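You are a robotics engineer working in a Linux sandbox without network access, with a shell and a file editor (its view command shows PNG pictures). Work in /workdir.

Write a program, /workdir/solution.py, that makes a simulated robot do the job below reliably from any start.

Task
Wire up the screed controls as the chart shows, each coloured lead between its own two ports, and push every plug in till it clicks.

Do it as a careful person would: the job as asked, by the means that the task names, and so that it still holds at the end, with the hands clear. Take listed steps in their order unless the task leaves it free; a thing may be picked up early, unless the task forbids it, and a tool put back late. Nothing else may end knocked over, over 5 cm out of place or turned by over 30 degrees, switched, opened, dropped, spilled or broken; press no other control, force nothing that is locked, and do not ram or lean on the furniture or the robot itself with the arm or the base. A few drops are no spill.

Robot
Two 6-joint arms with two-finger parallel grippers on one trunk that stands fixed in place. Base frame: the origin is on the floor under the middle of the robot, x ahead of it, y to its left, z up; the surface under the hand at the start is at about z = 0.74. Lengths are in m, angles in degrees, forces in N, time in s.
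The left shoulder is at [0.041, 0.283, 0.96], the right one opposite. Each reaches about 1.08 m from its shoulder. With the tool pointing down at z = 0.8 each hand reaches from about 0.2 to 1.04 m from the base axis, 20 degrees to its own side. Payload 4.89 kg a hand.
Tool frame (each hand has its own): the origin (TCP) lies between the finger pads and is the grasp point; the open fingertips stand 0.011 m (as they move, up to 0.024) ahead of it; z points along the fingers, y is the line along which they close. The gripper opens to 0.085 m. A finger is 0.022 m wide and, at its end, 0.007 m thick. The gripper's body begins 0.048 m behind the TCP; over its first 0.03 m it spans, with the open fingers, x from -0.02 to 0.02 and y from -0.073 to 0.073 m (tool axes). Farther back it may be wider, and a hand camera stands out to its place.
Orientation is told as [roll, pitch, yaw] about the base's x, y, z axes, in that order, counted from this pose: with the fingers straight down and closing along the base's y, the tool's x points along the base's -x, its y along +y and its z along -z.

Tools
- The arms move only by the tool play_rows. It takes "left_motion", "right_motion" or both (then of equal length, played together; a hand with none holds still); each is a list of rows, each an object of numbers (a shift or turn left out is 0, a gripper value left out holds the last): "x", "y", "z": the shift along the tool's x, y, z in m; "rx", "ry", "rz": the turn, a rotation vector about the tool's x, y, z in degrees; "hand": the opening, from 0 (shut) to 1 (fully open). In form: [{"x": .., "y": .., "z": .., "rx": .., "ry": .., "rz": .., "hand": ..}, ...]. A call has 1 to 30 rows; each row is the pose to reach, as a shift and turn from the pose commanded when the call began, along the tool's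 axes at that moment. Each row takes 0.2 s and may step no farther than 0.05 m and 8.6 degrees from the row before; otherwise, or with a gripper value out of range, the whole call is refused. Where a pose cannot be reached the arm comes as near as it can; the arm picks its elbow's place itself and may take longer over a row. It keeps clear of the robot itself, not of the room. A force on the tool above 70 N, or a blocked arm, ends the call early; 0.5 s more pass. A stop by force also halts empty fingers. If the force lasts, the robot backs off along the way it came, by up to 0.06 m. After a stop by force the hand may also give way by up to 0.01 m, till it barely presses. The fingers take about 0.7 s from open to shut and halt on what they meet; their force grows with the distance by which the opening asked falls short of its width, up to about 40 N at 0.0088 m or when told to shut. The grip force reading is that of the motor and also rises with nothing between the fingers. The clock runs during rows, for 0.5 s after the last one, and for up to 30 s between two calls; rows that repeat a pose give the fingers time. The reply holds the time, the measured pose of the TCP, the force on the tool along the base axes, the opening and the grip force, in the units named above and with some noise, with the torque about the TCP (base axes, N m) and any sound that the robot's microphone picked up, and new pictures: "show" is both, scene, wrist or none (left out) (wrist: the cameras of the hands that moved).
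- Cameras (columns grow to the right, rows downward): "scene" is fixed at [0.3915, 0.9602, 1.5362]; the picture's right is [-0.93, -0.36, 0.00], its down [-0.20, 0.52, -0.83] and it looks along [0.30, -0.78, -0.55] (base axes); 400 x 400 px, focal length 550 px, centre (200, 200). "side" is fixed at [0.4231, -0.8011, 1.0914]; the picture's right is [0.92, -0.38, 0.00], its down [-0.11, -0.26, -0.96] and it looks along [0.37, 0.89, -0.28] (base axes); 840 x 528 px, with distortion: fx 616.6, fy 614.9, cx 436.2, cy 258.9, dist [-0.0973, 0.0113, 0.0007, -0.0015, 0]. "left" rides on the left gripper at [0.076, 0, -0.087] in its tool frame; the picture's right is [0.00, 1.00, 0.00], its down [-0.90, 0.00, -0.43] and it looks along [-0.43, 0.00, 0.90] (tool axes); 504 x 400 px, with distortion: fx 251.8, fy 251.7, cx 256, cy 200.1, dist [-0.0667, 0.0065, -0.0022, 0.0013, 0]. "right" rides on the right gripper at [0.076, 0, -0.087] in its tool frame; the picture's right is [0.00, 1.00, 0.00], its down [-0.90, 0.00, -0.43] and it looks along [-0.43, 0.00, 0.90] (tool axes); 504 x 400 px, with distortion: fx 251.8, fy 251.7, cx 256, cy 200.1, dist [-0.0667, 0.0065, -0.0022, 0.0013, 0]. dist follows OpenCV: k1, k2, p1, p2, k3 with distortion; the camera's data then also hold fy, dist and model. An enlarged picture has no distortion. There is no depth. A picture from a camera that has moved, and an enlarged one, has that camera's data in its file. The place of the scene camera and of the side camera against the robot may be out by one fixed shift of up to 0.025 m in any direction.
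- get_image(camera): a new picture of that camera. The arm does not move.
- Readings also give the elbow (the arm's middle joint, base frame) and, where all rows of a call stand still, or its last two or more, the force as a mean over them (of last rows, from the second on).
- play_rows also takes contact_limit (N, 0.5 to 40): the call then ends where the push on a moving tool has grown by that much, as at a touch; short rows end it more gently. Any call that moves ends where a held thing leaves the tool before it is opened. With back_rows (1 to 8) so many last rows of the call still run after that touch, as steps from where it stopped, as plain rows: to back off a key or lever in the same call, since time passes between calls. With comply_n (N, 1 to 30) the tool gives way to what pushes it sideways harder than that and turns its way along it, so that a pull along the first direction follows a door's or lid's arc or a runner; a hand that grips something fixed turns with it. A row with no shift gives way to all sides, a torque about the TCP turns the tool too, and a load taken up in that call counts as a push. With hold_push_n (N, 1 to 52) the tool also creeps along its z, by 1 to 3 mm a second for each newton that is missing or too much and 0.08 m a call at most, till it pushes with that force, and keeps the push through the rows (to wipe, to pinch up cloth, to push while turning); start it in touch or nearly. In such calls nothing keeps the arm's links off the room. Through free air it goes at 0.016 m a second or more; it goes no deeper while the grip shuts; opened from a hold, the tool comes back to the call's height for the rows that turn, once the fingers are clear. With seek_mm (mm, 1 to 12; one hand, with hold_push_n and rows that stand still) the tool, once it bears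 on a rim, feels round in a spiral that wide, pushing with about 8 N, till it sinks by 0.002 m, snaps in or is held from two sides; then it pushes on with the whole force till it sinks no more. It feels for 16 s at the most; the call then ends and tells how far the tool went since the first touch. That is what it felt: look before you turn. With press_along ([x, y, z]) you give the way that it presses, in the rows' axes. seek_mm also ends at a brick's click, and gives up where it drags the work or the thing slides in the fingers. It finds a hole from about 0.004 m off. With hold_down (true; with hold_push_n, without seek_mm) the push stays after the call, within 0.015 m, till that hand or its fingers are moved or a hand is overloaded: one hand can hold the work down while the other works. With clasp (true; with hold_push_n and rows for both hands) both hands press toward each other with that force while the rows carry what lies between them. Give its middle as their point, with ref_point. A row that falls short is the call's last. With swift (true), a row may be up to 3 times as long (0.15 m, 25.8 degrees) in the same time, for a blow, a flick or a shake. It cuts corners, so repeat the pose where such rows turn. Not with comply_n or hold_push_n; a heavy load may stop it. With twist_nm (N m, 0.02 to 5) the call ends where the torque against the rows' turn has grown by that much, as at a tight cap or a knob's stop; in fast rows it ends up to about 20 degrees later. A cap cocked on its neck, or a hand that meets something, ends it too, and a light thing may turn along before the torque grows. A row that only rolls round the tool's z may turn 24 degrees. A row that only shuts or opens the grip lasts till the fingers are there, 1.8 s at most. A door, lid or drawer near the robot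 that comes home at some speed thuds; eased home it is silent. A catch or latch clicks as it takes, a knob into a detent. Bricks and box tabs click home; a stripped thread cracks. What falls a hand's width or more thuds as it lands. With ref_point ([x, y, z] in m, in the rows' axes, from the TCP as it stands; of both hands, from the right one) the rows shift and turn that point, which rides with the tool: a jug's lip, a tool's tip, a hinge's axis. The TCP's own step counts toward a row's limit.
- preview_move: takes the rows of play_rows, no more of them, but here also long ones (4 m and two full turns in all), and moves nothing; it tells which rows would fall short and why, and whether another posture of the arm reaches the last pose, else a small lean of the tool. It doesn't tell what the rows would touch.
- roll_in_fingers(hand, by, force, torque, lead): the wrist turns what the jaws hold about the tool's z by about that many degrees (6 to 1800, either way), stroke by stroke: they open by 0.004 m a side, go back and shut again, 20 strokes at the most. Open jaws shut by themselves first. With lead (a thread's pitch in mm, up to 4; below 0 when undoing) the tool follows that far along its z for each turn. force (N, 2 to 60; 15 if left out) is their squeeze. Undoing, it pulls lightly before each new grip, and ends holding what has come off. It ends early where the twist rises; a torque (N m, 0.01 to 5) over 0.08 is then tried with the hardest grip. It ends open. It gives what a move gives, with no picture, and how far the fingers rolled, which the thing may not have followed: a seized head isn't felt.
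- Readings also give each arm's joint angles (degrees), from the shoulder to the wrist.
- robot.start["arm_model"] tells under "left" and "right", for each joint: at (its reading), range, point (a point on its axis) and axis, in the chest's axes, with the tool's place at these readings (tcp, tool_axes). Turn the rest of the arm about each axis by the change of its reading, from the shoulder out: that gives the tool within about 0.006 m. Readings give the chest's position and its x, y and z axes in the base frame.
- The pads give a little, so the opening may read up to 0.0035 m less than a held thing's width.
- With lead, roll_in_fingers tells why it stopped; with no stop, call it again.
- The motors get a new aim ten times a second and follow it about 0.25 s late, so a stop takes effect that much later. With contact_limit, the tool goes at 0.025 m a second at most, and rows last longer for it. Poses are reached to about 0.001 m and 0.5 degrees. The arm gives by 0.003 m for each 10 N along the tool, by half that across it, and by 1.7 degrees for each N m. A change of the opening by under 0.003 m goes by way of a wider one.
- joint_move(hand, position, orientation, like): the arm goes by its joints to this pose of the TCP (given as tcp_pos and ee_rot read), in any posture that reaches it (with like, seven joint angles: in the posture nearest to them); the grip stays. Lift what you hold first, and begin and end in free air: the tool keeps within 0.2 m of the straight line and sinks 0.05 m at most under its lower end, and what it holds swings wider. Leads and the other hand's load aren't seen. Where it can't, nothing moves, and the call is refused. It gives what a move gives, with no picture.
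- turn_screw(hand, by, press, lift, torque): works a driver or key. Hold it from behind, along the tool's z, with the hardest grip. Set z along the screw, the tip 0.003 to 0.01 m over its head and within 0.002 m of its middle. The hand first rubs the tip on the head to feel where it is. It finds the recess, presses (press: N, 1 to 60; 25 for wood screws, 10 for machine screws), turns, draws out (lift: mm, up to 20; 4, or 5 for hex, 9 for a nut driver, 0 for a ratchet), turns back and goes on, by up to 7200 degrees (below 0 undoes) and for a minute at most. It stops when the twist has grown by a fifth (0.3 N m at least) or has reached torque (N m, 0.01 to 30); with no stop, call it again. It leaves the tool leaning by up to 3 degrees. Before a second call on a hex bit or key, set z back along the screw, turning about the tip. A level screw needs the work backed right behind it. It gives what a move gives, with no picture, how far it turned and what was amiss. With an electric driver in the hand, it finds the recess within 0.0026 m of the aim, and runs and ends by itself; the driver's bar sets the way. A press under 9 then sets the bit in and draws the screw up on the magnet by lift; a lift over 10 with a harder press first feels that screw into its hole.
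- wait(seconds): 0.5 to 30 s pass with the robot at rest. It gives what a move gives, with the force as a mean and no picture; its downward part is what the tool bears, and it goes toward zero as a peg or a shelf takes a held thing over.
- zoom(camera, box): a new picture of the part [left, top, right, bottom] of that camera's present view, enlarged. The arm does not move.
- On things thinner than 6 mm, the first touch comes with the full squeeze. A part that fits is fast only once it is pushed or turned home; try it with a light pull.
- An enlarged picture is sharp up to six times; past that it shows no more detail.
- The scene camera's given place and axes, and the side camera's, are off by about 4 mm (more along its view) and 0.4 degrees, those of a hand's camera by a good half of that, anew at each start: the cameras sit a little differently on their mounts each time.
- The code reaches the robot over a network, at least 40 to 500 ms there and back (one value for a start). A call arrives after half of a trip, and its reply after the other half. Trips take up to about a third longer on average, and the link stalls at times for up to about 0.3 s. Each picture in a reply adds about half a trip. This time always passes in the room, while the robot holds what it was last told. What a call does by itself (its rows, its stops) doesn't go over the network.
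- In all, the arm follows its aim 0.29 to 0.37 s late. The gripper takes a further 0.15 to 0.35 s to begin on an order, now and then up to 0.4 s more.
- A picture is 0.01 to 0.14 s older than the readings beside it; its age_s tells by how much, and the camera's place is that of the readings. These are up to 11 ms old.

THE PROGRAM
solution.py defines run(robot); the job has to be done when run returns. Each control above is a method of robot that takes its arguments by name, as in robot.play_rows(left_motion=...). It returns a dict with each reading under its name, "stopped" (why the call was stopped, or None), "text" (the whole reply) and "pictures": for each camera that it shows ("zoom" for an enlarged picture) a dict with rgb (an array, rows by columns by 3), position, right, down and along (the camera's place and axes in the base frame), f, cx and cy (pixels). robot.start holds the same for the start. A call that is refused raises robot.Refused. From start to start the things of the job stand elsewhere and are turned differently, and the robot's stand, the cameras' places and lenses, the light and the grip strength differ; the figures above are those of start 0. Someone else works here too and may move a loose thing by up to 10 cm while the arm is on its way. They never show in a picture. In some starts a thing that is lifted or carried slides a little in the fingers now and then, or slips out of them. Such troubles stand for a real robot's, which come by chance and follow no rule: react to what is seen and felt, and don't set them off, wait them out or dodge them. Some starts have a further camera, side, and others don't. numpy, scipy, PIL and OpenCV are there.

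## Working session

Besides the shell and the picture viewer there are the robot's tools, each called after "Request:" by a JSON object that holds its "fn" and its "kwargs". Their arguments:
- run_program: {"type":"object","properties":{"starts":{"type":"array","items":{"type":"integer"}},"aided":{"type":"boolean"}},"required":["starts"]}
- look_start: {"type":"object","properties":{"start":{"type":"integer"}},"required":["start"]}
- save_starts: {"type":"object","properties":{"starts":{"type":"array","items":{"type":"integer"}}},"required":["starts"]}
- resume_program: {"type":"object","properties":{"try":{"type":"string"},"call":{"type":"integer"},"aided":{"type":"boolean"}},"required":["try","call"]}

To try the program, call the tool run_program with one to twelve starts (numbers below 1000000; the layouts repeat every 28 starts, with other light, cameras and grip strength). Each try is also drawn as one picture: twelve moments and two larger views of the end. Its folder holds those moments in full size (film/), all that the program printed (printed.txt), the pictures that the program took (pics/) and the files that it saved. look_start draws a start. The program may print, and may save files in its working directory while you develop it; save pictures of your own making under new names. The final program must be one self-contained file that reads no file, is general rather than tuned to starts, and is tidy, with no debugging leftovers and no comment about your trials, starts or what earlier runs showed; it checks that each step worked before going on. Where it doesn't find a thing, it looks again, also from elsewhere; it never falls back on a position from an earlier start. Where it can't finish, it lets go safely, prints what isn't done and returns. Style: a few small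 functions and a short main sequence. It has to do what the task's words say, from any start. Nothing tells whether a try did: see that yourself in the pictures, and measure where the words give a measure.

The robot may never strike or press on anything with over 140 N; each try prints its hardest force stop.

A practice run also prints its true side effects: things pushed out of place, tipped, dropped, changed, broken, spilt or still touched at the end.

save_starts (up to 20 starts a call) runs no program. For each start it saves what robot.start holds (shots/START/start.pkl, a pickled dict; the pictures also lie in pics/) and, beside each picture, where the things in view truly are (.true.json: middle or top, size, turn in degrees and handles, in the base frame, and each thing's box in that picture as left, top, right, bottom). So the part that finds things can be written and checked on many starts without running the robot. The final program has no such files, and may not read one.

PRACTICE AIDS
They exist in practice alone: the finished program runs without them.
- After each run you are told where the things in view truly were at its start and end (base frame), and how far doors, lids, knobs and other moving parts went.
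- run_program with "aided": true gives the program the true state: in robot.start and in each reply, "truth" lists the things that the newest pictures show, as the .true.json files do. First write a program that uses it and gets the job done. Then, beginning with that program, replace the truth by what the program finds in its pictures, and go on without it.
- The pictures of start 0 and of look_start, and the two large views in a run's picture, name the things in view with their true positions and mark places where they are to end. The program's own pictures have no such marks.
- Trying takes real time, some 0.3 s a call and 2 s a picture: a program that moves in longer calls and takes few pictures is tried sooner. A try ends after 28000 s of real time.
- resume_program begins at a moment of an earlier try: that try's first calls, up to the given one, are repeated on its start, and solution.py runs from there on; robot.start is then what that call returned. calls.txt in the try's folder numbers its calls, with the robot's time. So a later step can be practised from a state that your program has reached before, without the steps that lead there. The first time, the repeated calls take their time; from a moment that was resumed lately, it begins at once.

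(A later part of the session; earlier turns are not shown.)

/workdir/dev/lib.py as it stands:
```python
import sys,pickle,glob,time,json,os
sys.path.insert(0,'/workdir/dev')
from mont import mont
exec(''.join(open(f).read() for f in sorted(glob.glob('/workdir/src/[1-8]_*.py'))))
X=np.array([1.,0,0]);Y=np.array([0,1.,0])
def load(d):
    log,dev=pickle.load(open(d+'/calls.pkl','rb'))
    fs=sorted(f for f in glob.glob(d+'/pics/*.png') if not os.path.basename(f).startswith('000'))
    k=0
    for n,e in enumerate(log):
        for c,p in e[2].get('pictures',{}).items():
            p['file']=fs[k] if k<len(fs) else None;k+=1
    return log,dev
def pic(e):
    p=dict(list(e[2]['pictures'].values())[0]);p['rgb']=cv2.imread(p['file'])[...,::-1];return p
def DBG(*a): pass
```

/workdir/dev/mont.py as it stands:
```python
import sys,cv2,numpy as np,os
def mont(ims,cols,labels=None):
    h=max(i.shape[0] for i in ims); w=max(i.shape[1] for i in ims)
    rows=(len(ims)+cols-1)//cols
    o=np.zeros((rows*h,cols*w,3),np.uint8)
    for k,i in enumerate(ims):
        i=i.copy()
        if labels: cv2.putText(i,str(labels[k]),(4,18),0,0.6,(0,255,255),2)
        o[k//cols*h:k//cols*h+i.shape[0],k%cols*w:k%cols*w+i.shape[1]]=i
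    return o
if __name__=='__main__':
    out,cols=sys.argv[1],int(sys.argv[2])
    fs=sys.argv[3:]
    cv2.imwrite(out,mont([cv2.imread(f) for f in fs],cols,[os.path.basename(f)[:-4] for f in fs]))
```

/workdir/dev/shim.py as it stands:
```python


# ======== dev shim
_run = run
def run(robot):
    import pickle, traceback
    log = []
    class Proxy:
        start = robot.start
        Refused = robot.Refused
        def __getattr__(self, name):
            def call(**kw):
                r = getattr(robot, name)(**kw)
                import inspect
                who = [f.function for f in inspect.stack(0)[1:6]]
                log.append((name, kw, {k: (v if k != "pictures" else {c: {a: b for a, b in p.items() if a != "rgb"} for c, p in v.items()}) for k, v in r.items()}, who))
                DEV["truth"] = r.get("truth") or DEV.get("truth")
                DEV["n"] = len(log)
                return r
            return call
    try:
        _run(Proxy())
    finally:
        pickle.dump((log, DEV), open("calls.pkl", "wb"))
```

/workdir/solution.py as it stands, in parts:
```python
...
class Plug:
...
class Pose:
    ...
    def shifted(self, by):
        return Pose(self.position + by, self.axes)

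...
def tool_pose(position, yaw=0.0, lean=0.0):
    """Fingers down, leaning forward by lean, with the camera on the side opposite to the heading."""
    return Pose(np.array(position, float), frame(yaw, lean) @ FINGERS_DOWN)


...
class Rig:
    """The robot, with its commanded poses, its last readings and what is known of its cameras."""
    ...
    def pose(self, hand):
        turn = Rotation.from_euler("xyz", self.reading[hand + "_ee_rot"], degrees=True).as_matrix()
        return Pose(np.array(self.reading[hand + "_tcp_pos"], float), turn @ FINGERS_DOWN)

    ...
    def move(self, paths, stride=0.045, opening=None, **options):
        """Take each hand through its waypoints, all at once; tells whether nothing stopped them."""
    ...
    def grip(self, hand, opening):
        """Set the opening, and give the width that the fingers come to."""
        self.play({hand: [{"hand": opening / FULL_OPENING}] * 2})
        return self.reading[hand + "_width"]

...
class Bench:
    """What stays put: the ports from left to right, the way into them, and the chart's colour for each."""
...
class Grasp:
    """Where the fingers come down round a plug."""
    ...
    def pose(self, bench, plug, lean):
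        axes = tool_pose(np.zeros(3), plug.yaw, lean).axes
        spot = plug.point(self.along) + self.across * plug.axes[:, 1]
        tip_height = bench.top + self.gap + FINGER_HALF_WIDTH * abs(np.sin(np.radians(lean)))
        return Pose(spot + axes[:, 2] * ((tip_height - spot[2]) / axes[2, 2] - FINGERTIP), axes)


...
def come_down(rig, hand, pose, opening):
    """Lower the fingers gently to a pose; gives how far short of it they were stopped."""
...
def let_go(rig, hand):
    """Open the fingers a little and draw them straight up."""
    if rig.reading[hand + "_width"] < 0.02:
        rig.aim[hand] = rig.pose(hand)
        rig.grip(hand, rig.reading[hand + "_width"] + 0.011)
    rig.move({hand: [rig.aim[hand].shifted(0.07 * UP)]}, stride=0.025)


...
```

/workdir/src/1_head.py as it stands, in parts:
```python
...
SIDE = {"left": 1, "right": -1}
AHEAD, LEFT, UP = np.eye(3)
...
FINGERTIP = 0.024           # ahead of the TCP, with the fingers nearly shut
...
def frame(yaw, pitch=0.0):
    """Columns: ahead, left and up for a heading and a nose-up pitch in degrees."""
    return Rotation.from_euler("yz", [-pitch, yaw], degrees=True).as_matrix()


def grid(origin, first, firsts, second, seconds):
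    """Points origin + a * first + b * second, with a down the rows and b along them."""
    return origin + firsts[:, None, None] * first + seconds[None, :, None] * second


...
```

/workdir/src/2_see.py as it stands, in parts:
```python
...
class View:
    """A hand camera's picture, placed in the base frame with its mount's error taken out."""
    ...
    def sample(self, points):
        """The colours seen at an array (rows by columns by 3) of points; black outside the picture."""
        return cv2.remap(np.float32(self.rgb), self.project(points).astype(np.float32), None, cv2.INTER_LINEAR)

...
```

View /tmp/m.png

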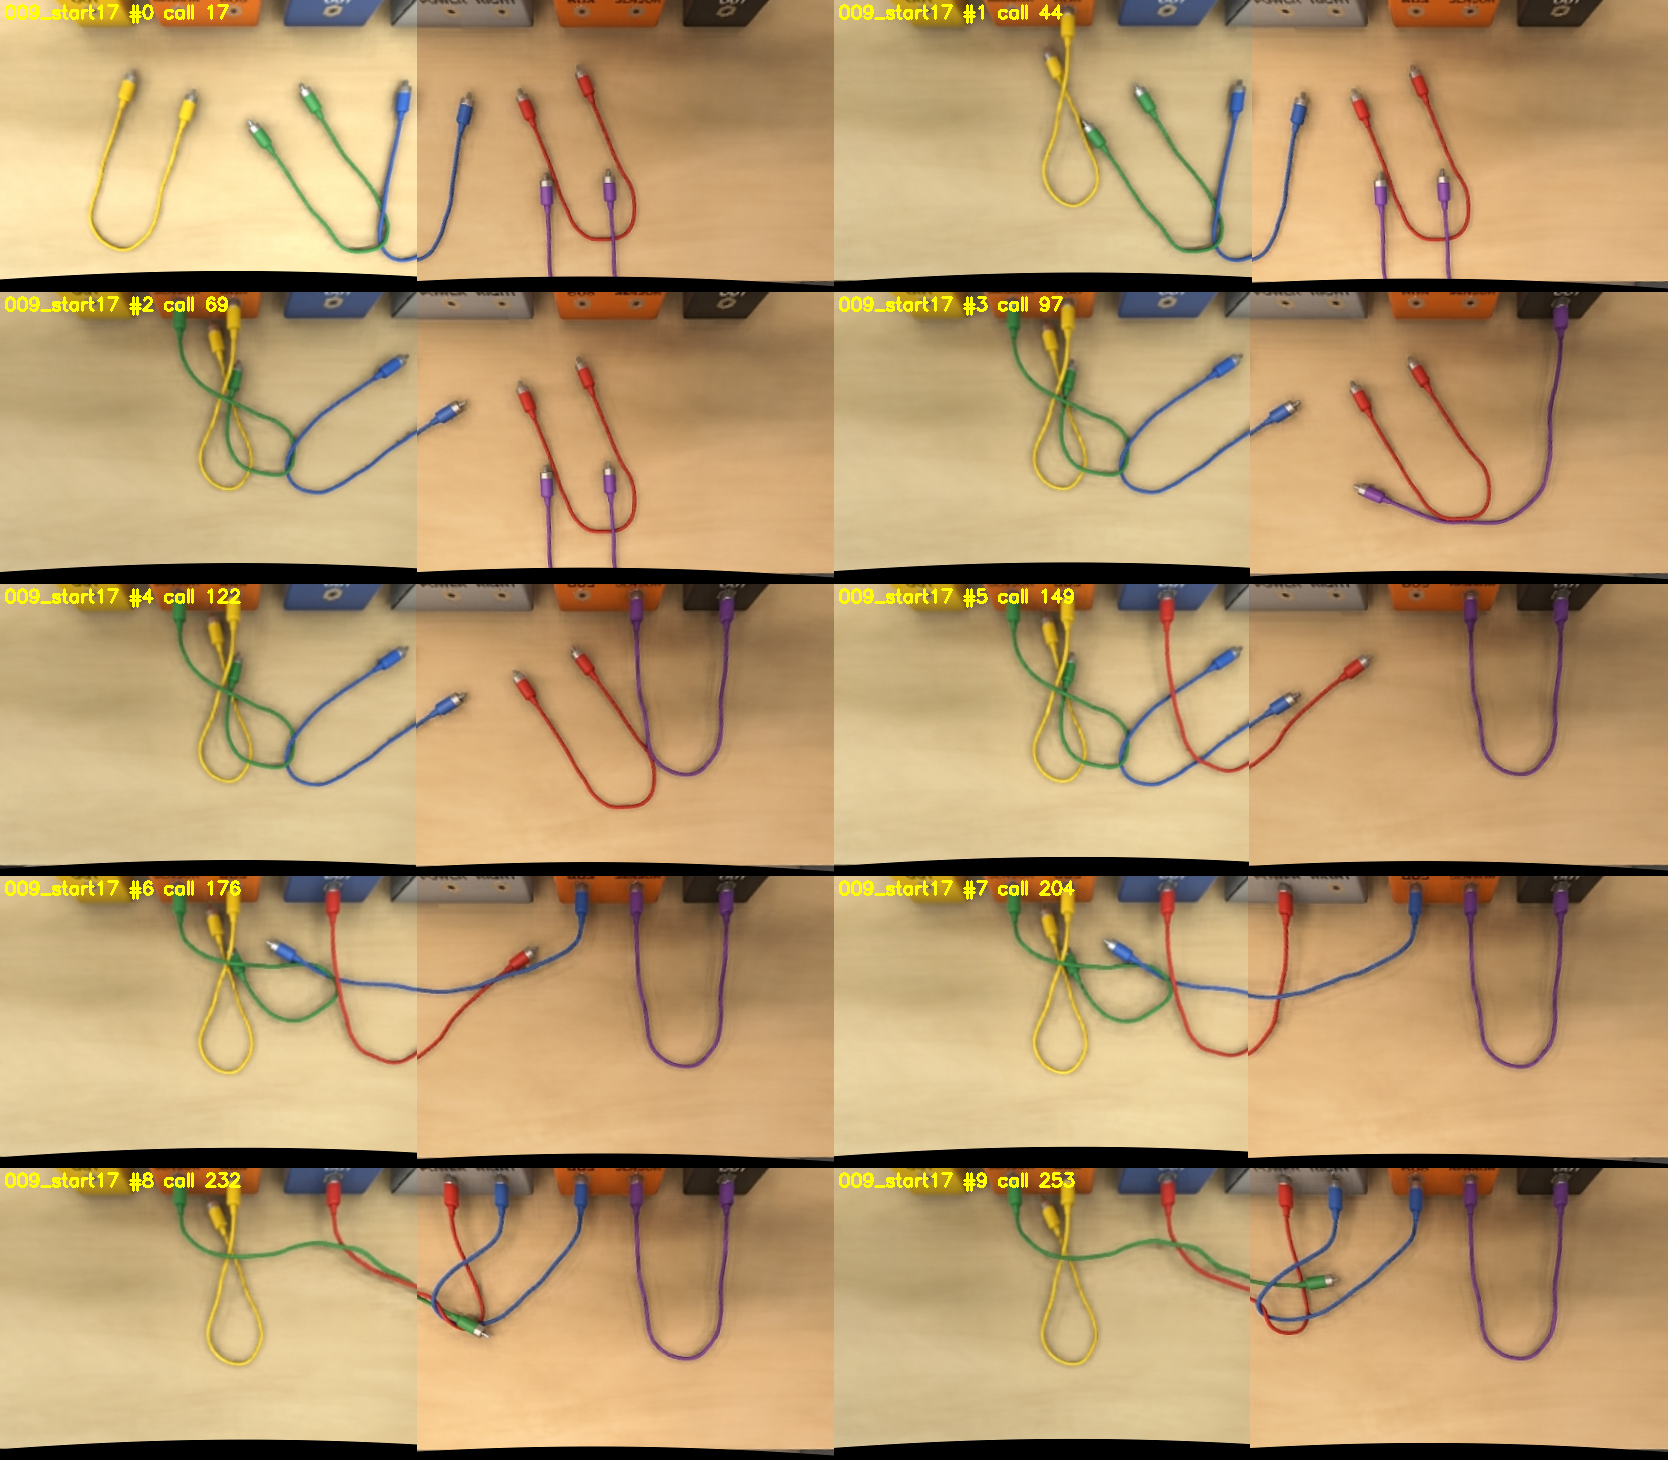

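View /tmp/m2.png

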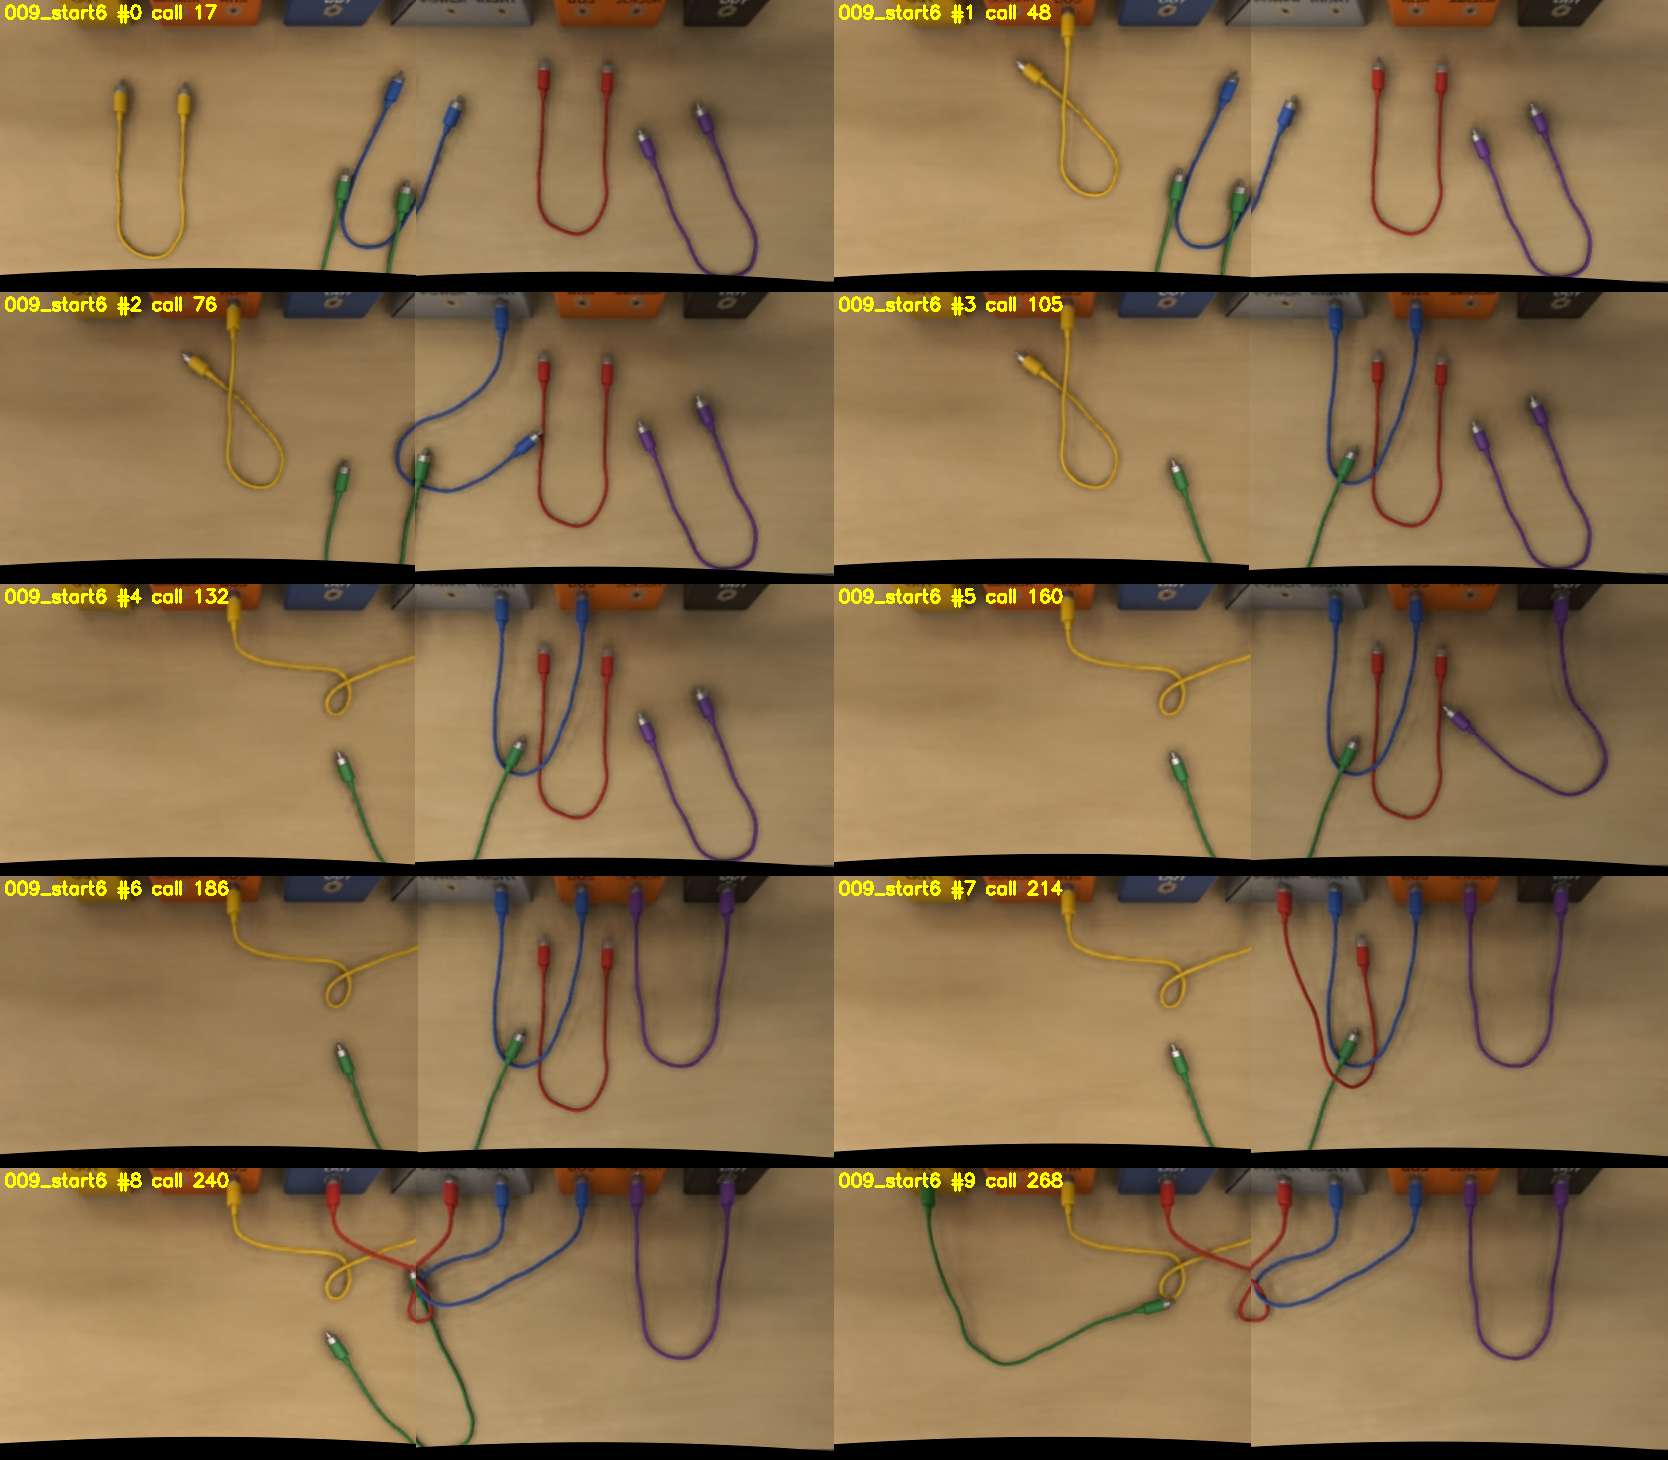

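```bash
cd /workdir && cat > dev/t4.py <<'E'
from lib import *
ims=[];lab=[]
for s in range(28):
    try: st=pickle.load(open(f'shots/{s}/start.pkl','rb'))
    except Exception as e: print(s,'none'); continue
    pts=grid(np.array([0,0,0.743]),-AHEAD,np.arange(-0.92,-0.42,0.0025),-LEFT,np.arange(-0.8,0.8,0.0025))
    v={h:View(st['pictures'][h]) for h in SIDE}
    div=np.mean([x.position[1] for x in v.values()])
    im=np.where((pts[...,1]>div)[...,None],v['left'].sample(pts),v['right'].sample(pts))
    im=np.uint8(im[...,::-1]).copy()
    for x in (0.5,0.6,0.7): cv2.line(im,(0,int((0.92-x)/0.0025)),(30,int((0.92-x)/0.0025)),(255,255,255),1)
    for y in (-0.6,0,0.6): cv2.line(im,(int((0.8-y)/0.0025),180),(int((0.8-y)/0.0025),200),(255,255,255),1)
    ims.append(im);lab.append(s)
cv2.imwrite('/tmp/m.png',mont(ims[:12],3,lab[:12]))
E
python3 dev/t4.py; ls shots; cat shots/0/pics/000_scene.true.json | head -c 1500
```

```text
0
1
10
11
12
13
14
15
16
17
18
19
2
20
21
22
23
24
25
26
27
28
29
3
30
4
5
56
6
7
8
9
{"time_s": 0.0, "things": [{"name": "red lead", "centre": [0.668, -0.222, 0.743], "corners": [[0.603, -0.235, 0.742], [0.633, -0.283, 0.742], [0.762, -0.196, 0.747], [0.715, -0.136, 0.747]], "top_z": 0.747, "box": [233, 187, 297, 210]}, {"name": "red plug", "centre": [0.733, -0.122, 0.747], "size": [0.015, 0.015, 0.05], "yaw": -52.0, "tilt": 90, "foot_top_z": [0.74, 0.755], "box": [225, 207, 244, 215]}, {"name": "red plug", "centre": [0.78, -0.182, 0.747], "size": [0.015, 0.015, 0.05], "yaw": -52.0, "tilt": 90, "foot_top_z": [0.74, 0.755], "box": [215, 192, 233, 199]}, {"name": "yellow lead", "centre": [0.708, 0.3, 0.743], "corners": [[0.645, 0.326, 0.742], [0.638, 0.277, 0.742], [0.798, 0.261, 0.747], [0.799, 0.337, 0.747]], "top_z": 0.747, "box": [127, 306, 219, 356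]}, {"name": "yellow plug", "centre": [0.821, 0.336, 0.747], "size": [0.015, 0.015, 0.05], "yaw": -91.0, "tilt": 90, "foot_top_z": [0.74, 0.755], "box": [105, 324, 128, 336]}, {"name": "yellow plug", "centre": [0.82, 0.26, 0.747], "size": [0.015, 0.015, 0.05], "yaw": -91.0, "tilt": 90, "foot_top_z": [0.74, 0.755], "box": [124, 298, 146, 309]}, {"name": "blue lead", "centre": [0.709, -0.071, 0.743], "corners": [[0.638, -0.054, 0.742], [0.645, -0.099, 0.742], [0.804, -0.102, 0.747], [0.795, -0.027, 0.747]], "top_z": 0.747, "box": [198, 209, 269, 239]}, {"name": "blue plug", "centre": [0.818, -0.024, 0.747], "size": [0.015, 0.015, 0.05], "yaw": -84.0, "tilt": 90, "foot_top_z": [0.74, 0.755], "box": [178, 222, 198, 2
```

View /tmp/m.png

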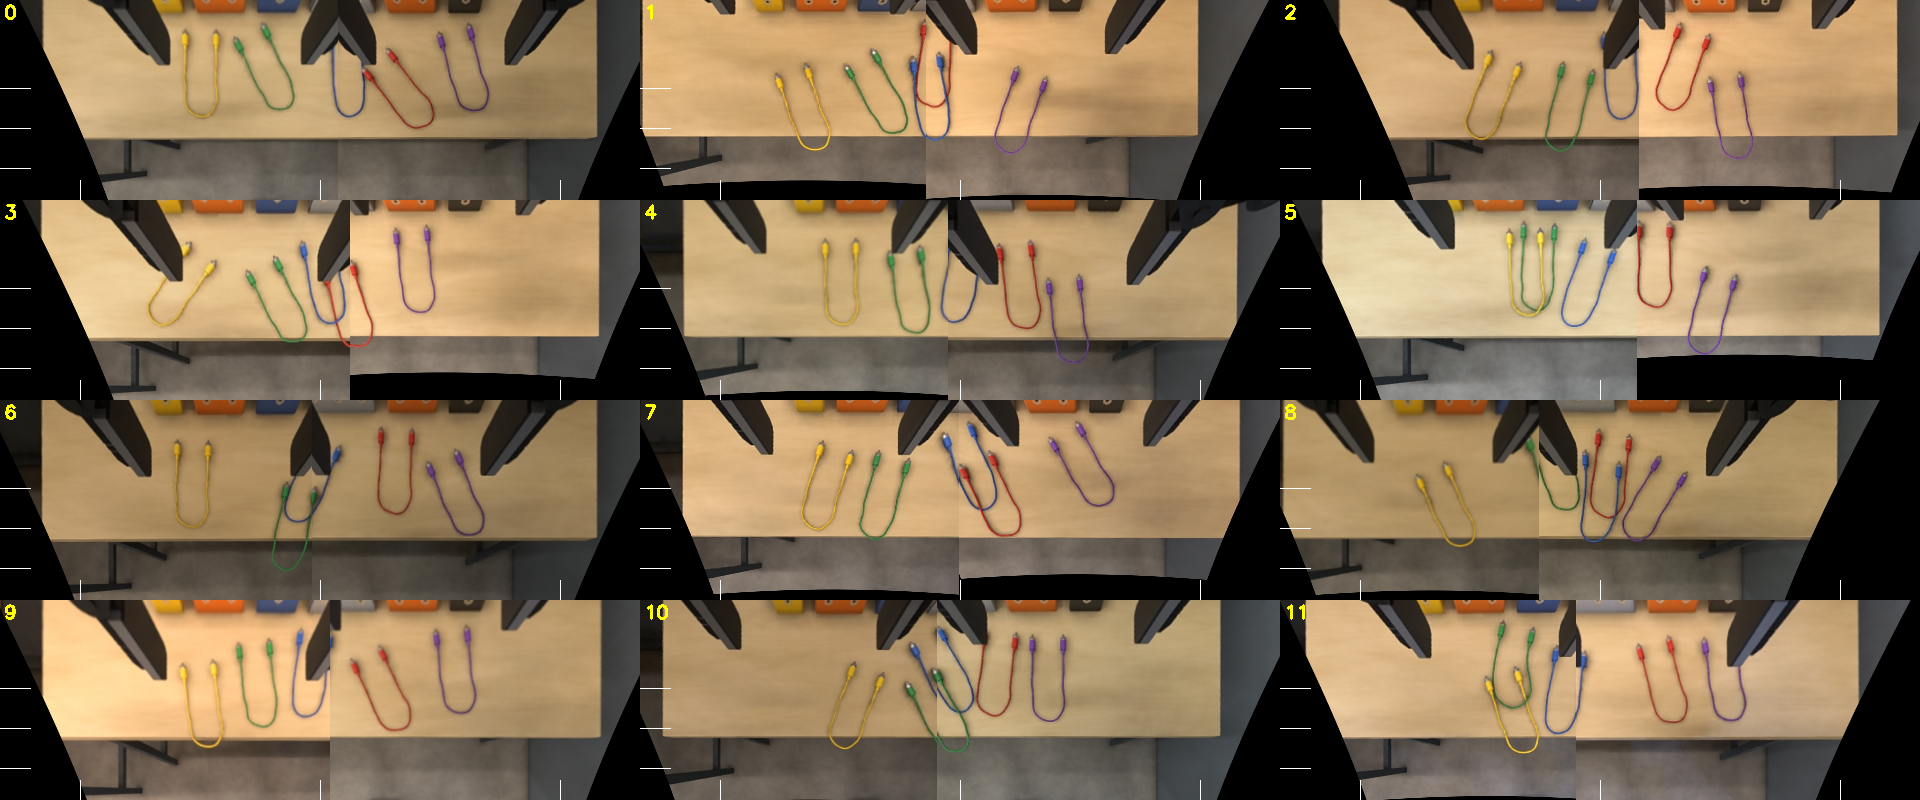

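```bash
cd /workdir && cat > dev/x_lift.py <<'E'

def run(robot):
    rig = Rig(robot)
    bench = Bench(np.array([[0.89, y, 0.776] for y in (0.375, -0.36)]))
    def truth(colour, tag):
        T = robot.get_image(camera="scene")["truth"]
        P = [t for t in T if t["name"] == colour + " plug"]
        L = [t for t in T if t["name"] == colour + " lead"]
        with open("events.txt", "a") as o:
            o.write(f"{tag} tcp {rig.reading['left_tcp_pos']} w {rig.reading['left_width']} F {rig.reading['left_force']} " + " ".join(f"{list(p['centre'])} y{p['yaw']+90:.0f} t{p['tilt']}" for p in P) + f" lead {[list(l['centre']) for l in L]}\n")
        return P
    P = truth("yellow", "start")
    mid = (P[0]["centre"] + P[1]["centre"]) / 2
    yaw = P[0]["yaw"] + 90
    mode = int(round(robot.start["left_tcp_pos"][0] * 1e4)) % 2
    hand = "left"
    rig.move({"right": [tool_pose([0.55, -0.45, 1.0])]})
    if abs(yaw) < 5:
        spot = mid - 0.187 * frame(yaw)[:, 0]
        p = tool_pose([spot[0], spot[1], 0.74 + FINGERTIP + 0.0005], yaw + 90)
        come_down(rig, hand, p, 0.03)
        rig.grip(hand, 0)
        truth("yellow", "gripped")
        for h in (0.04, 0.08, 0.12, 0.16, 0.2):
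            rig.move({hand: [p.shifted(h * UP)]}, stride=0.02)
            truth("yellow", f"up{h}")
        q = p.shifted([0, 0.2, 0])
        rig.move({hand: [q.shifted(0.2 * UP)]}, stride=0.02)
        truth("yellow", "over")
        for h in (0.12, 0.06, 0.001):
            rig.move({hand: [q.shifted(h * UP)]}, stride=0.02)
            truth("yellow", f"down{h}")
        let_go(rig, hand)
        truth("yellow", "free")
        come_down(rig, hand, q, 0.03)
        rig.grip(hand, 0)
        rig.move({hand: [q.shifted(0.01 * UP)]}, stride=0.02)
        for k in (1, 2, 3):
            rig.move({hand: [q.shifted([0, -0.06 * k, 0.01])]}, stride=0.02)
            truth("yellow", f"drag{k}")
    else:
        plug = Plug("yellow", P[0]["centre"], yaw)
        p = Grasp().pose(bench, plug, 0)
        come_down(rig, hand, p, 0.03)
        rig.grip(hand, 0)
        for h in (0.05, 0.1, 0.15, 0.2, 0.25, 0.3):
            rig.move({hand: [p.shifted(h * UP)]}, stride=0.02)
            truth("yellow", f"up{h}")
        q = tool_pose([0.78, p.position[1] + 0.2, p.position[2]])
        rig.move({hand: [q.shifted(0.3 * UP)]}, stride=0.02)
        truth("yellow", "over")
        for h in (0.2, 0.15, 0.1, 0.05, 0.001):
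            rig.move({hand: [q.shifted(h * UP)]}, stride=0.02)
            truth("yellow", f"down{h}")
        let_go(rig, hand)
        truth("yellow", "free")
E
cat src/1_head.py dev/shimhead.py src/[2-5]_*.py dev/x_lift.py dev/shim.py > solution.py
```

```text
(no output)
```

Request:
{"fn": "run_program", "kwargs": {"starts": [0,7], "aided": true}}

```text
start 0: the program crashed; ended at 0 s after 1 calls; force stops 0; side effects: none; picture: runs/010_start0/film.png
truly, at the start (base frame, m): red lead middle [0.668, -0.222, 0.743]; red plug middle [0.733, -0.122, 0.747], turned -52.0 degrees; red plug middle [0.78, -0.182, 0.747], turned -52.0 degrees; yellow lead middle [0.708, 0.3, 0.743]; yellow plug middle [0.821, 0.336, 0.747], turned -91.0 degrees; yellow plug middle [0.82, 0.26, 0.747], turned -91.0 degrees; blue lead middle [0.709, -0.071, 0.743]; blue plug middle [0.818, -0.024, 0.747], turned -84.0 degrees; blue plug middle [0.826, -0.099, 0.747], turned -84.0 degrees; green lead middle [0.721, 0.12, 0.743]; green plug middle [0.805, 0.205, 0.747], turned -63.0 degrees; green plug middle [0.839, 0.137, 0.747], turned -63.0 degrees; purple lead middle [0.719, -0.371, 0.743]; purple plug middle [0.817, -0.303, 0.747], turned -74.0 degrees; purple plug middle [0.838, -0.376, 0.747], turned -74.0 degrees
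truly, at the end (base frame, m): red lead middle [0.668, -0.222, 0.743]; red plug middle [0.733, -0.122, 0.747], turned -52.0 degrees; red plug middle [0.78, -0.182, 0.747], turned -52.0 degrees; yellow lead middle [0.708, 0.3, 0.743]; yellow plug middle [0.821, 0.336, 0.747], turned -91.0 degrees; yellow plug middle [0.82, 0.26, 0.747], turned -91.0 degrees; blue lead middle [0.709, -0.071, 0.743]; blue plug middle [0.818, -0.024, 0.747], turned -84.0 degrees; blue plug middle [0.826, -0.099, 0.747], turned -84.0 degrees; green lead middle [0.721, 0.12, 0.743]; green plug middle [0.805, 0.205, 0.747], turned -63.0 degrees; green plug middle [0.839, 0.137, 0.747], turned -63.0 degrees; purple lead middle [0.719, -0.371, 0.743]; purple plug middle [0.817, -0.303, 0.747], turned -74.0 degrees; purple plug middle [0.838, -0.376, 0.747], turned -74.0 degrees
Traceback (most recent call last):
  File "solution.py", line 842, in run
    _run(Proxy())
    ~~~~^^^^^^^^^
  File "solution.py", line 777, in run
    mid = (P[0]["centre"] + P[1]["centre"]) / 2
          ~~~~~~~~~~~~~~~~~~~~~~~~~~~~~~~~~~^~~
TypeError: unsupported operand type(s) for /: 'list' and 'int'

start 7: the program crashed; ended at 0 s after 1 calls; force stops 0; side effects: none; picture: runs/010_start7/film.png
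truly, at the start (base frame, m): red lead middle [0.653, -0.096, 0.745]; red plug middle [0.74, -0.014, 0.748], turned -64.0 degrees; red plug middle [0.772, -0.084, 0.747], turned -66.0 degrees; yellow lead middle [0.673, 0.348, 0.743]; yellow plug middle [0.793, 0.351, 0.747], turned -108.0 degrees; yellow plug middle [0.77, 0.278, 0.747], turned -108.0 degrees; blue lead middle [0.725, -0.04, 0.743]; blue plug middle [0.815, 0.038, 0.747], turned -68.0 degrees; blue plug middle [0.844, -0.033, 0.747], turned -68.0 degrees; green lead middle [0.65, 0.202, 0.743]; green plug middle [0.769, 0.21, 0.747], turned -105.0 degrees; green plug middle [0.749, 0.137, 0.747], turned -105.0 degrees; purple lead middle [0.728, -0.325, 0.743]; purple plug middle [0.807, -0.235, 0.747], turned -60.0 degrees; purple plug middle [0.845, -0.3, 0.747], turned -60.0 degrees
truly, at the end (base frame, m): red lead middle [0.653, -0.096, 0.745]; red plug middle [0.74, -0.014, 0.748], turned -64.0 degrees; red plug middle [0.772, -0.084, 0.747], turned -66.0 degrees; yellow lead middle [0.673, 0.348, 0.743]; yellow plug middle [0.793, 0.351, 0.747], turned -108.0 degrees; yellow plug middle [0.77, 0.278, 0.747], turned -108.0 degrees; blue lead middle [0.725, -0.04, 0.743]; blue plug middle [0.815, 0.038, 0.747], turned -68.0 degrees; blue plug middle [0.844, -0.033, 0.747], turned -68.0 degrees; green lead middle [0.65, 0.202, 0.743]; green plug middle [0.769, 0.21, 0.747], turned -105.0 degrees; green plug middle [0.749, 0.137, 0.747], turned -105.0 degrees; purple lead middle [0.728, -0.325, 0.743]; purple plug middle [0.807, -0.235, 0.747], turned -60.0 degrees; purple plug middle [0.845, -0.3, 0.747], turned -60.0 degrees
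Traceback (most recent call last):
  File "solution.py", line 842, in run
    _run(Proxy())
    ~~~~^^^^^^^^^
  File "solution.py", line 777, in run
    mid = (P[0]["centre"] + P[1]["centre"]) / 2
          ~~~~~~~~~~~~~~~~~~~~~~~~~~~~~~~~~~^~~
TypeError: unsupported operand type(s) for /: 'list' and 'int'
```

```bash
cd /workdir && cat runs/010_start*/events.txt | sed 's/np.float64//g; s/[()]//g'; python3 dev/mont.py /tmp/m.png 5 $(ls runs/010_start0/pics/*scene.png | sed -n '3,12p') $(ls runs/010_start7/pics/*scene.png | sed -n '4,13p')
```

```text
start tcp [0.5873, 0.2115, 1.0259] w 0.0852 F [0.2, -0.1, 0.0] [0.821, 0.336, 0.747] y-1 t90 [0.82, 0.26, 0.747] y-1 t90 lead [[0.708, 0.3, 0.743]]
start tcp [0.6136, 0.3103, 1.0172] w 0.0851 F [0.0, -0.1, -0.3] [0.793, 0.351, 0.747] y-18 t90 [0.77, 0.278, 0.747] y-18 t90 lead [[0.673, 0.348, 0.743]]Traceback (most recent call last):
  File "/workdir/dev/mont.py", line 14, in <module>
    cv2.imwrite(out,mont([cv2.imread(f) for f in fs],cols,[os.path.basename(f)[:-4] for f in fs]))
                    ~~~~^^^^^^^^^^^^^^^^^^^^^^^^^^^^^^^^^^^^^^^^^^^^^^^^^^^^^^^^^^^^^^^^^^^^^^^^^
  File "/workdir/dev/mont.py", line 3, in mont
    h=max(i.shape[0] for i in ims); w=max(i.shape[1] for i in ims)
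ValueError: max() iterable argument is empty
```

View /tmp/m.png

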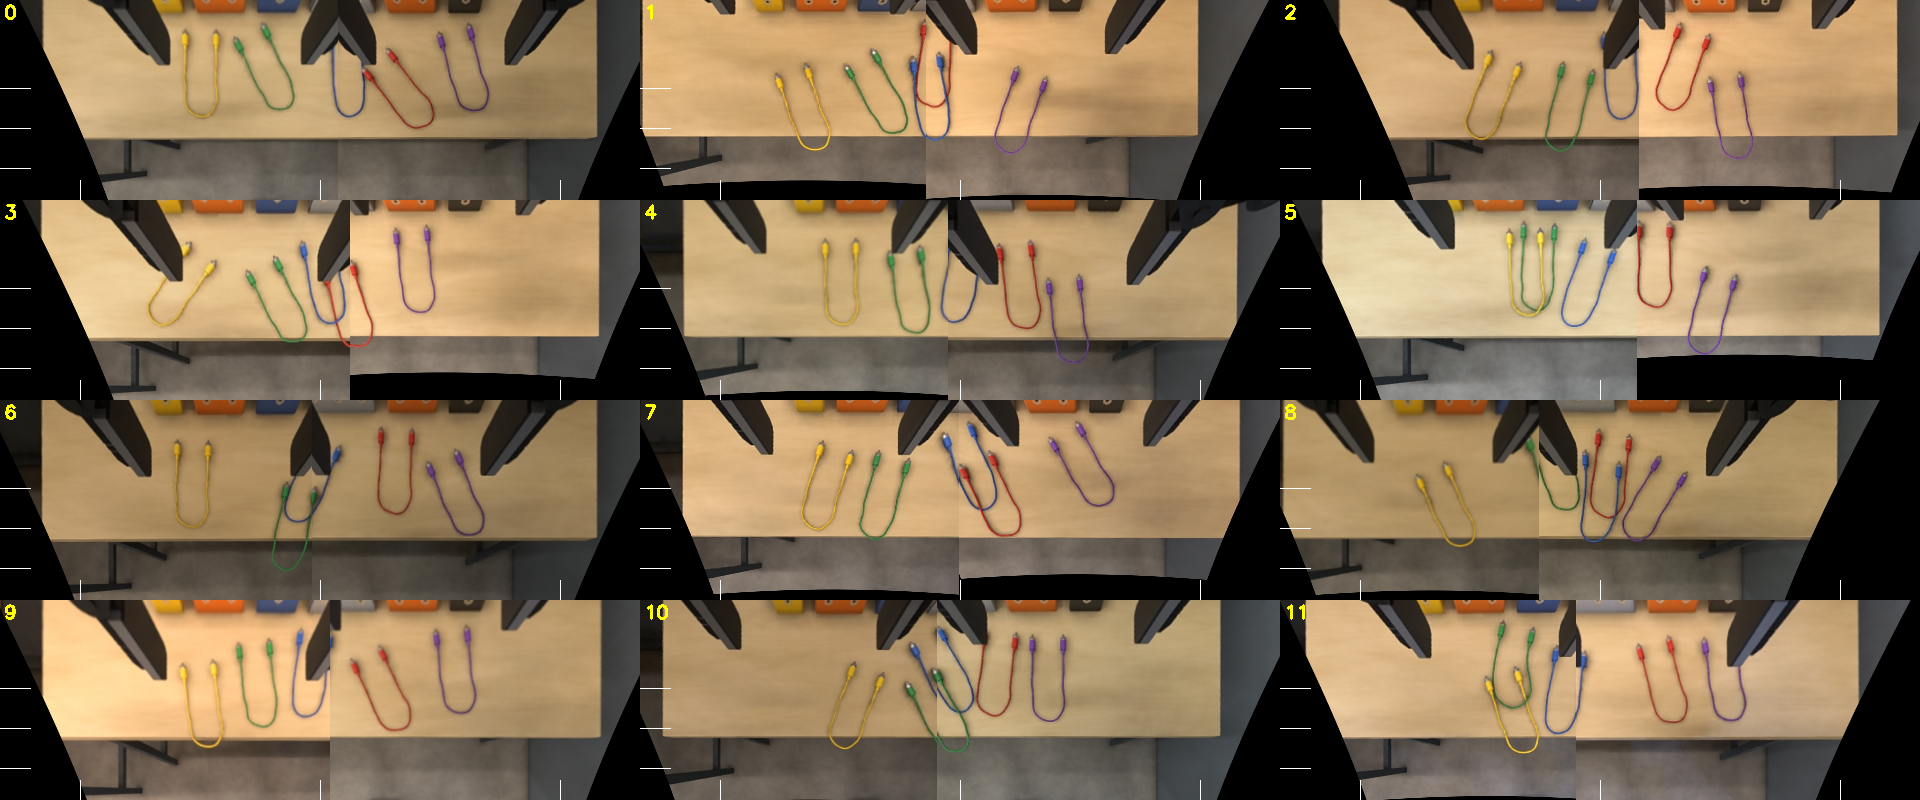

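```bash
cd /workdir && sed -i 's/mid = (P\[0\]\["centre"\] + P\[1\]\["centre"\]) \/ 2/mid = np.add(P[0]["centre"], P[1]["centre"]) \/ 2/; s/Plug("yellow", P\[0\]\["centre"\], yaw)/Plug("yellow", np.array(P[0]["centre"]), yaw)/' dev/x_lift.py && cat src/1_head.py dev/shimhead.py src/[2-5]_*.py dev/x_lift.py dev/shim.py > solution.py
```

```text
(no output)
```

Request:
{"fn": "run_program", "kwargs": {"starts": [0,7], "aided": true}}

```text
start 0: the program ran to its end; ended at 58 s after 44 calls; force stops 0; side effects: none; picture: runs/011_start0/film.png
truly, at the start (base frame, m): red lead middle [0.668, -0.222, 0.743]; red plug middle [0.733, -0.122, 0.747], turned -52.0 degrees; red plug middle [0.78, -0.182, 0.747], turned -52.0 degrees; yellow lead middle [0.708, 0.3, 0.743]; yellow plug middle [0.821, 0.336, 0.747], turned -91.0 degrees; yellow plug middle [0.82, 0.26, 0.747], turned -91.0 degrees; blue lead middle [0.709, -0.071, 0.743]; blue plug middle [0.818, -0.024, 0.747], turned -84.0 degrees; blue plug middle [0.826, -0.099, 0.747], turned -84.0 degrees; green lead middle [0.721, 0.12, 0.743]; green plug middle [0.805, 0.205, 0.747], turned -63.0 degrees; green plug middle [0.839, 0.137, 0.747], turned -63.0 degrees; purple lead middle [0.719, -0.371, 0.743]; purple plug middle [0.817, -0.303, 0.747], turned -74.0 degrees; purple plug middle [0.838, -0.376, 0.747], turned -74.0 degrees
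truly, at the end (base frame, m): red lead middle [0.668, -0.222, 0.743]; red plug middle [0.733, -0.122, 0.747], turned -52.0 degrees; red plug middle [0.78, -0.182, 0.747], turned -52.0 degrees; yellow lead middle [0.673, 0.456, 0.746]; yellow plug middle [0.666, 0.378, 0.748], turned 153.0 degrees; yellow plug middle [0.709, 0.331, 0.749], turned -159.0 degrees; blue lead middle [0.709, -0.071, 0.743]; blue plug middle [0.818, -0.024, 0.747], turned -84.0 degrees; blue plug middle [0.826, -0.099, 0.747], turned -84.0 degrees; green lead middle [0.721, 0.12, 0.743]; green plug middle [0.805, 0.205, 0.747], turned -63.0 degrees; green plug middle [0.839, 0.137, 0.747], turned -63.0 degrees; purple lead middle [0.719, -0.371, 0.743]; purple plug middle [0.817, -0.303, 0.747], turned -74.0 degrees; purple plug middle [0.838, -0.376, 0.747], turned -74.0 degrees

start 7: the program ran to its end; ended at 47 s after 37 calls; force stops 0; side effects: none; picture: runs/011_start7/film.png
truly, at the start (base frame, m): red lead middle [0.653, -0.096, 0.745]; red plug middle [0.74, -0.014, 0.748], turned -64.0 degrees; red plug middle [0.772, -0.084, 0.747], turned -66.0 degrees; yellow lead middle [0.673, 0.348, 0.743]; yellow plug middle [0.793, 0.351, 0.747], turned -108.0 degrees; yellow plug middle [0.77, 0.278, 0.747], turned -108.0 degrees; blue lead middle [0.725, -0.04, 0.743]; blue plug middle [0.815, 0.038, 0.747], turned -68.0 degrees; blue plug middle [0.844, -0.033, 0.747], turned -68.0 degrees; green lead middle [0.65, 0.202, 0.743]; green plug middle [0.769, 0.21, 0.747], turned -105.0 degrees; green plug middle [0.749, 0.137, 0.747], turned -105.0 degrees; purple lead middle [0.728, -0.325, 0.743]; purple plug middle [0.807, -0.235, 0.747], turned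 -60.0 degrees; purple plug middle [0.845, -0.3, 0.747], turned -60.0 degrees
truly, at the end (base frame, m): red lead middle [0.653, -0.096, 0.745]; red plug middle [0.74, -0.014, 0.748], turned -64.0 degrees; red plug middle [0.772, -0.084, 0.747], turned -66.0 degrees; yellow lead middle [0.649, 0.559, 0.743]; yellow plug middle [0.781, 0.552, 0.747], turned -108.0 degrees; yellow plug middle [0.698, 0.443, 0.748], turned -141.0 degrees; blue lead middle [0.725, -0.04, 0.743]; blue plug middle [0.815, 0.038, 0.747], turned -68.0 degrees; blue plug middle [0.844, -0.033, 0.747], turned -68.0 degrees; green lead middle [0.65, 0.202, 0.743]; green plug middle [0.769, 0.21, 0.747], turned -105.0 degrees; green plug middle [0.749, 0.137, 0.747], turned -105.0 degrees; purple lead middle [0.728, -0.325, 0.743]; purple plug middle [0.807, -0.235, 0.747], turned -60.0 degrees; purple plug middle [0.845, -0.3, 0.747], turned -60.0 degrees
```

```bash
cd /workdir && cat runs/011_start*/events.txt | sed 's/np.float64//g; s/[()]//g'; python3 dev/mont.py /tmp/m.png 5 $(ls runs/011_start0/pics/*scene.png | sed -n '4,13p') $(ls runs/011_start7/pics/*scene.png | sed -n '4,13p')
```

```text
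start tcp [0.5873, 0.2115, 1.0259] w 0.0852 F [0.2, -0.1, 0.0] [0.821, 0.336, 0.747] y-1 t90 [0.82, 0.26, 0.747] y-1 t90 lead [[0.708, 0.3, 0.743]]
gripped tcp [0.6332, 0.3006, 0.7644] w 0.0037 F [-0.5, -0.1, 0.1] [0.809, 0.338, 0.748] y-9 t90 [0.818, 0.26, 0.748] y1 t90 lead [[0.702, 0.303, 0.743]]
up0.04 tcp [0.6334, 0.3011, 0.8042] w 0.0037 F [-0.1, -0.5, -0.5] [0.805, 0.34, 0.748] y-6 t90 [0.813, 0.259, 0.748] y-1 t90 lead [[0.698, 0.303, 0.758]]
up0.08 tcp [0.6331, 0.301, 0.8436] w 0.0037 F [0.6, -0.6, -0.9] [0.789, 0.343, 0.748] y-3 t90 [0.796, 0.261, 0.748] y-2 t90 lead [[0.688, 0.303, 0.778]]
up0.12 tcp [0.6329, 0.3009, 0.8848] w 0.0037 F [1.0, 0.2, 0.0] [0.769, 0.345, 0.752] y0 t71 [0.775, 0.263, 0.751] y-4 t75 lead [[0.678, 0.304, 0.808]]
up0.16 tcp [0.6346, 0.3011, 0.9244] w 0.0037 F [-0.5, -0.6, -0.3] [0.733, 0.347, 0.756] y2 t54 [0.746, 0.266, 0.755] y-3 t57 lead [[0.666, 0.305, 0.837]]
up0.2 tcp [0.6341, 0.3013, 0.9649] w 0.0037 F [0.1, 0.7, -0.3] [0.669, 0.345, 0.764] y1 t15 [0.688, 0.271, 0.762] y-2 t28 lead [[0.646, 0.305, 0.87]]
over tcp [0.631, 0.502, 0.9643] w 0.0037 F [0.3, 0.3, -0.5] [0.64, 0.513, 0.763] y3 t22 [0.648, 0.422, 0.761] y-4 t33 lead [[0.636, 0.497, 0.869]]
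down0.12 tcp [0.6321, 0.5011, 0.8832] w 0.0037 F [-0.4, 0.0, -0.8] [0.646, 0.48, 0.748] y265 t90 [0.674, 0.35, 0.748] y-75 t89 lead [[0.644, 0.489, 0.8]]
down0.06 tcp [0.6329, 0.5024, 0.823] w 0.0037 F [0.4, 0.1, -0.8] [0.653, 0.411, 0.748] y246 t90 [0.689, 0.315, 0.748] y-84 t90 lead [[0.66, 0.461, 0.764]]
down0.001 tcp [0.6319, 0.5016, 0.7647] w 0.0037 F [0.5, -0.2, 0.3] [0.658, 0.405, 0.748] y234 t90 [0.695, 0.306, 0.748] y-89 t90 lead [[0.67, 0.454, 0.746]]
free tcp [0.6329, 0.5015, 0.8344] w 0.0149 F [0.0, -0.9, 0.3] [0.663, 0.388, 0.748] y245 t90 [0.703, 0.326, 0.748] y-72 t90 lead [[0.664, 0.454, 0.773]]
drag1 tcp [0.6331, 0.4429, 0.7746] w 0.0 F [-0.9, 0.1, -0.1] [0.666, 0.378, 0.748] y243 t90 [0.709, 0.331, 0.749] y-69 t85 lead [[0.673, 0.456, 0.746]]
drag2 tcp [0.633, 0.3812, 0.7749] w 0.0 F [0.6, 0.2, -0.5] [0.666, 0.378, 0.748] y243 t90 [0.709, 0.331, 0.749] y-69 t85 lead [[0.673, 0.456, 0.746]]
drag3 tcp [0.6326, 0.3219, 0.7752] w 0.0 F [0.1, 0.3, -0.4] [0.666, 0.378, 0.748] y243 t90 [0.709, 0.331, 0.749] y-69 t85 lead [[0.673, 0.456, 0.746]]
start tcp [0.6136, 0.3103, 1.0172] w 0.0851 F [0.0, -0.1, -0.3] [0.793, 0.351, 0.747] y-18 t90 [0.77, 0.278, 0.747] y-18 t90 lead [[0.673, 0.348, 0.743]]
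up0.05 tcp [0.7901, 0.3523, 0.8157] w 0.0148 F [0.1, 0.0, -1.2] [0.793, 0.351, 0.797] y-17 t90 [0.769, 0.276, 0.747] y-17 t90 lead [[0.675, 0.348, 0.759]]
up0.1 tcp [0.7894, 0.3519, 0.8656] w 0.0148 F [0.3, 0.3, -0.4] [0.792, 0.351, 0.847] y-17 t90 [0.768, 0.273, 0.748] y-20 t90 lead [[0.681, 0.356, 0.779]]
up0.15 tcp [0.7906, 0.3516, 0.915] w 0.0148 F [-0.4, 0.8, -0.6] [0.793, 0.351, 0.897] y-17 t90 [0.769, 0.27, 0.748] y-32 t90 lead [[0.691, 0.365, 0.805]]
up0.2 tcp [0.7896, 0.3517, 0.9653] w 0.0148 F [0.2, 0.6, -0.4] [0.792, 0.351, 0.947] y-17 t90 [0.768, 0.269, 0.748] y-41 t90 lead [[0.7, 0.369, 0.833]]
up0.25 tcp [0.7906, 0.3517, 1.0159] w 0.0148 F [0.6, -0.4, -0.4] [0.793, 0.351, 0.998] y-18 t90 [0.772, 0.266, 0.753] y250 t64 lead [[0.707, 0.362, 0.875]]
up0.3 tcp [0.7915, 0.3518, 1.0655] w 0.0148 F [-0.3, 0.3, -0.4] [0.794, 0.351, 1.047] y-18 t90 [0.702, 0.342, 0.76] y210 t38 lead [[0.692, 0.401, 0.927]]
over tcp [0.7783, 0.5505, 1.0645] w 0.0148 F [-1.3, 0.1, 0.4] [0.781, 0.55, 1.046] y0 t90 [0.696, 0.426, 0.756] y210 t51 lead [[0.687, 0.534, 0.91]]
down0.2 tcp [0.7789, 0.5502, 0.966] w 0.0148 F [-0.6, 0.3, 0.3] [0.782, 0.55, 0.948] y0 t90 [0.691, 0.439, 0.75] y-87 t82 lead [[0.67, 0.558, 0.842]]
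down0.15 tcp [0.7788, 0.5514, 0.9147] w 0.0148 F [-1.1, -0.3, 0.3] [0.781, 0.552, 0.897] y0 t90 [0.691, 0.441, 0.748] y-65 t90 lead [[0.668, 0.563, 0.806]]
down0.1 tcp [0.7783, 0.5514, 0.8651] w 0.0148 F [-0.7, -0.8, -0.5] [0.781, 0.551, 0.847] y0 t90 [0.693, 0.441, 0.748] y-64 t90 lead [[0.663, 0.564, 0.781]]
down0.05 tcp [0.778, 0.5521, 0.8164] w 0.0148 F [-0.4, 0.1, -0.3] [0.781, 0.552, 0.798] y0 t90 [0.697, 0.442, 0.748] y-53 t90 lead [[0.653, 0.558, 0.76]]
down0.001 tcp [0.7772, 0.5511, 0.7683] w 0.0148 F [-0.2, 0.5, 0.0] [0.78, 0.551, 0.75] y0 t90 [0.698, 0.443, 0.748] y-51 t90 lead [[0.648, 0.555, 0.744]]
free tcp [0.7779, 0.5521, 0.8362] w 0.0258 F [-0.4, -0.3, 0.3] [0.781, 0.552, 0.747] y-18 t90 [0.698, 0.443, 0.748] y-51 t90 lead [[0.649, 0.559, 0.743]]
```

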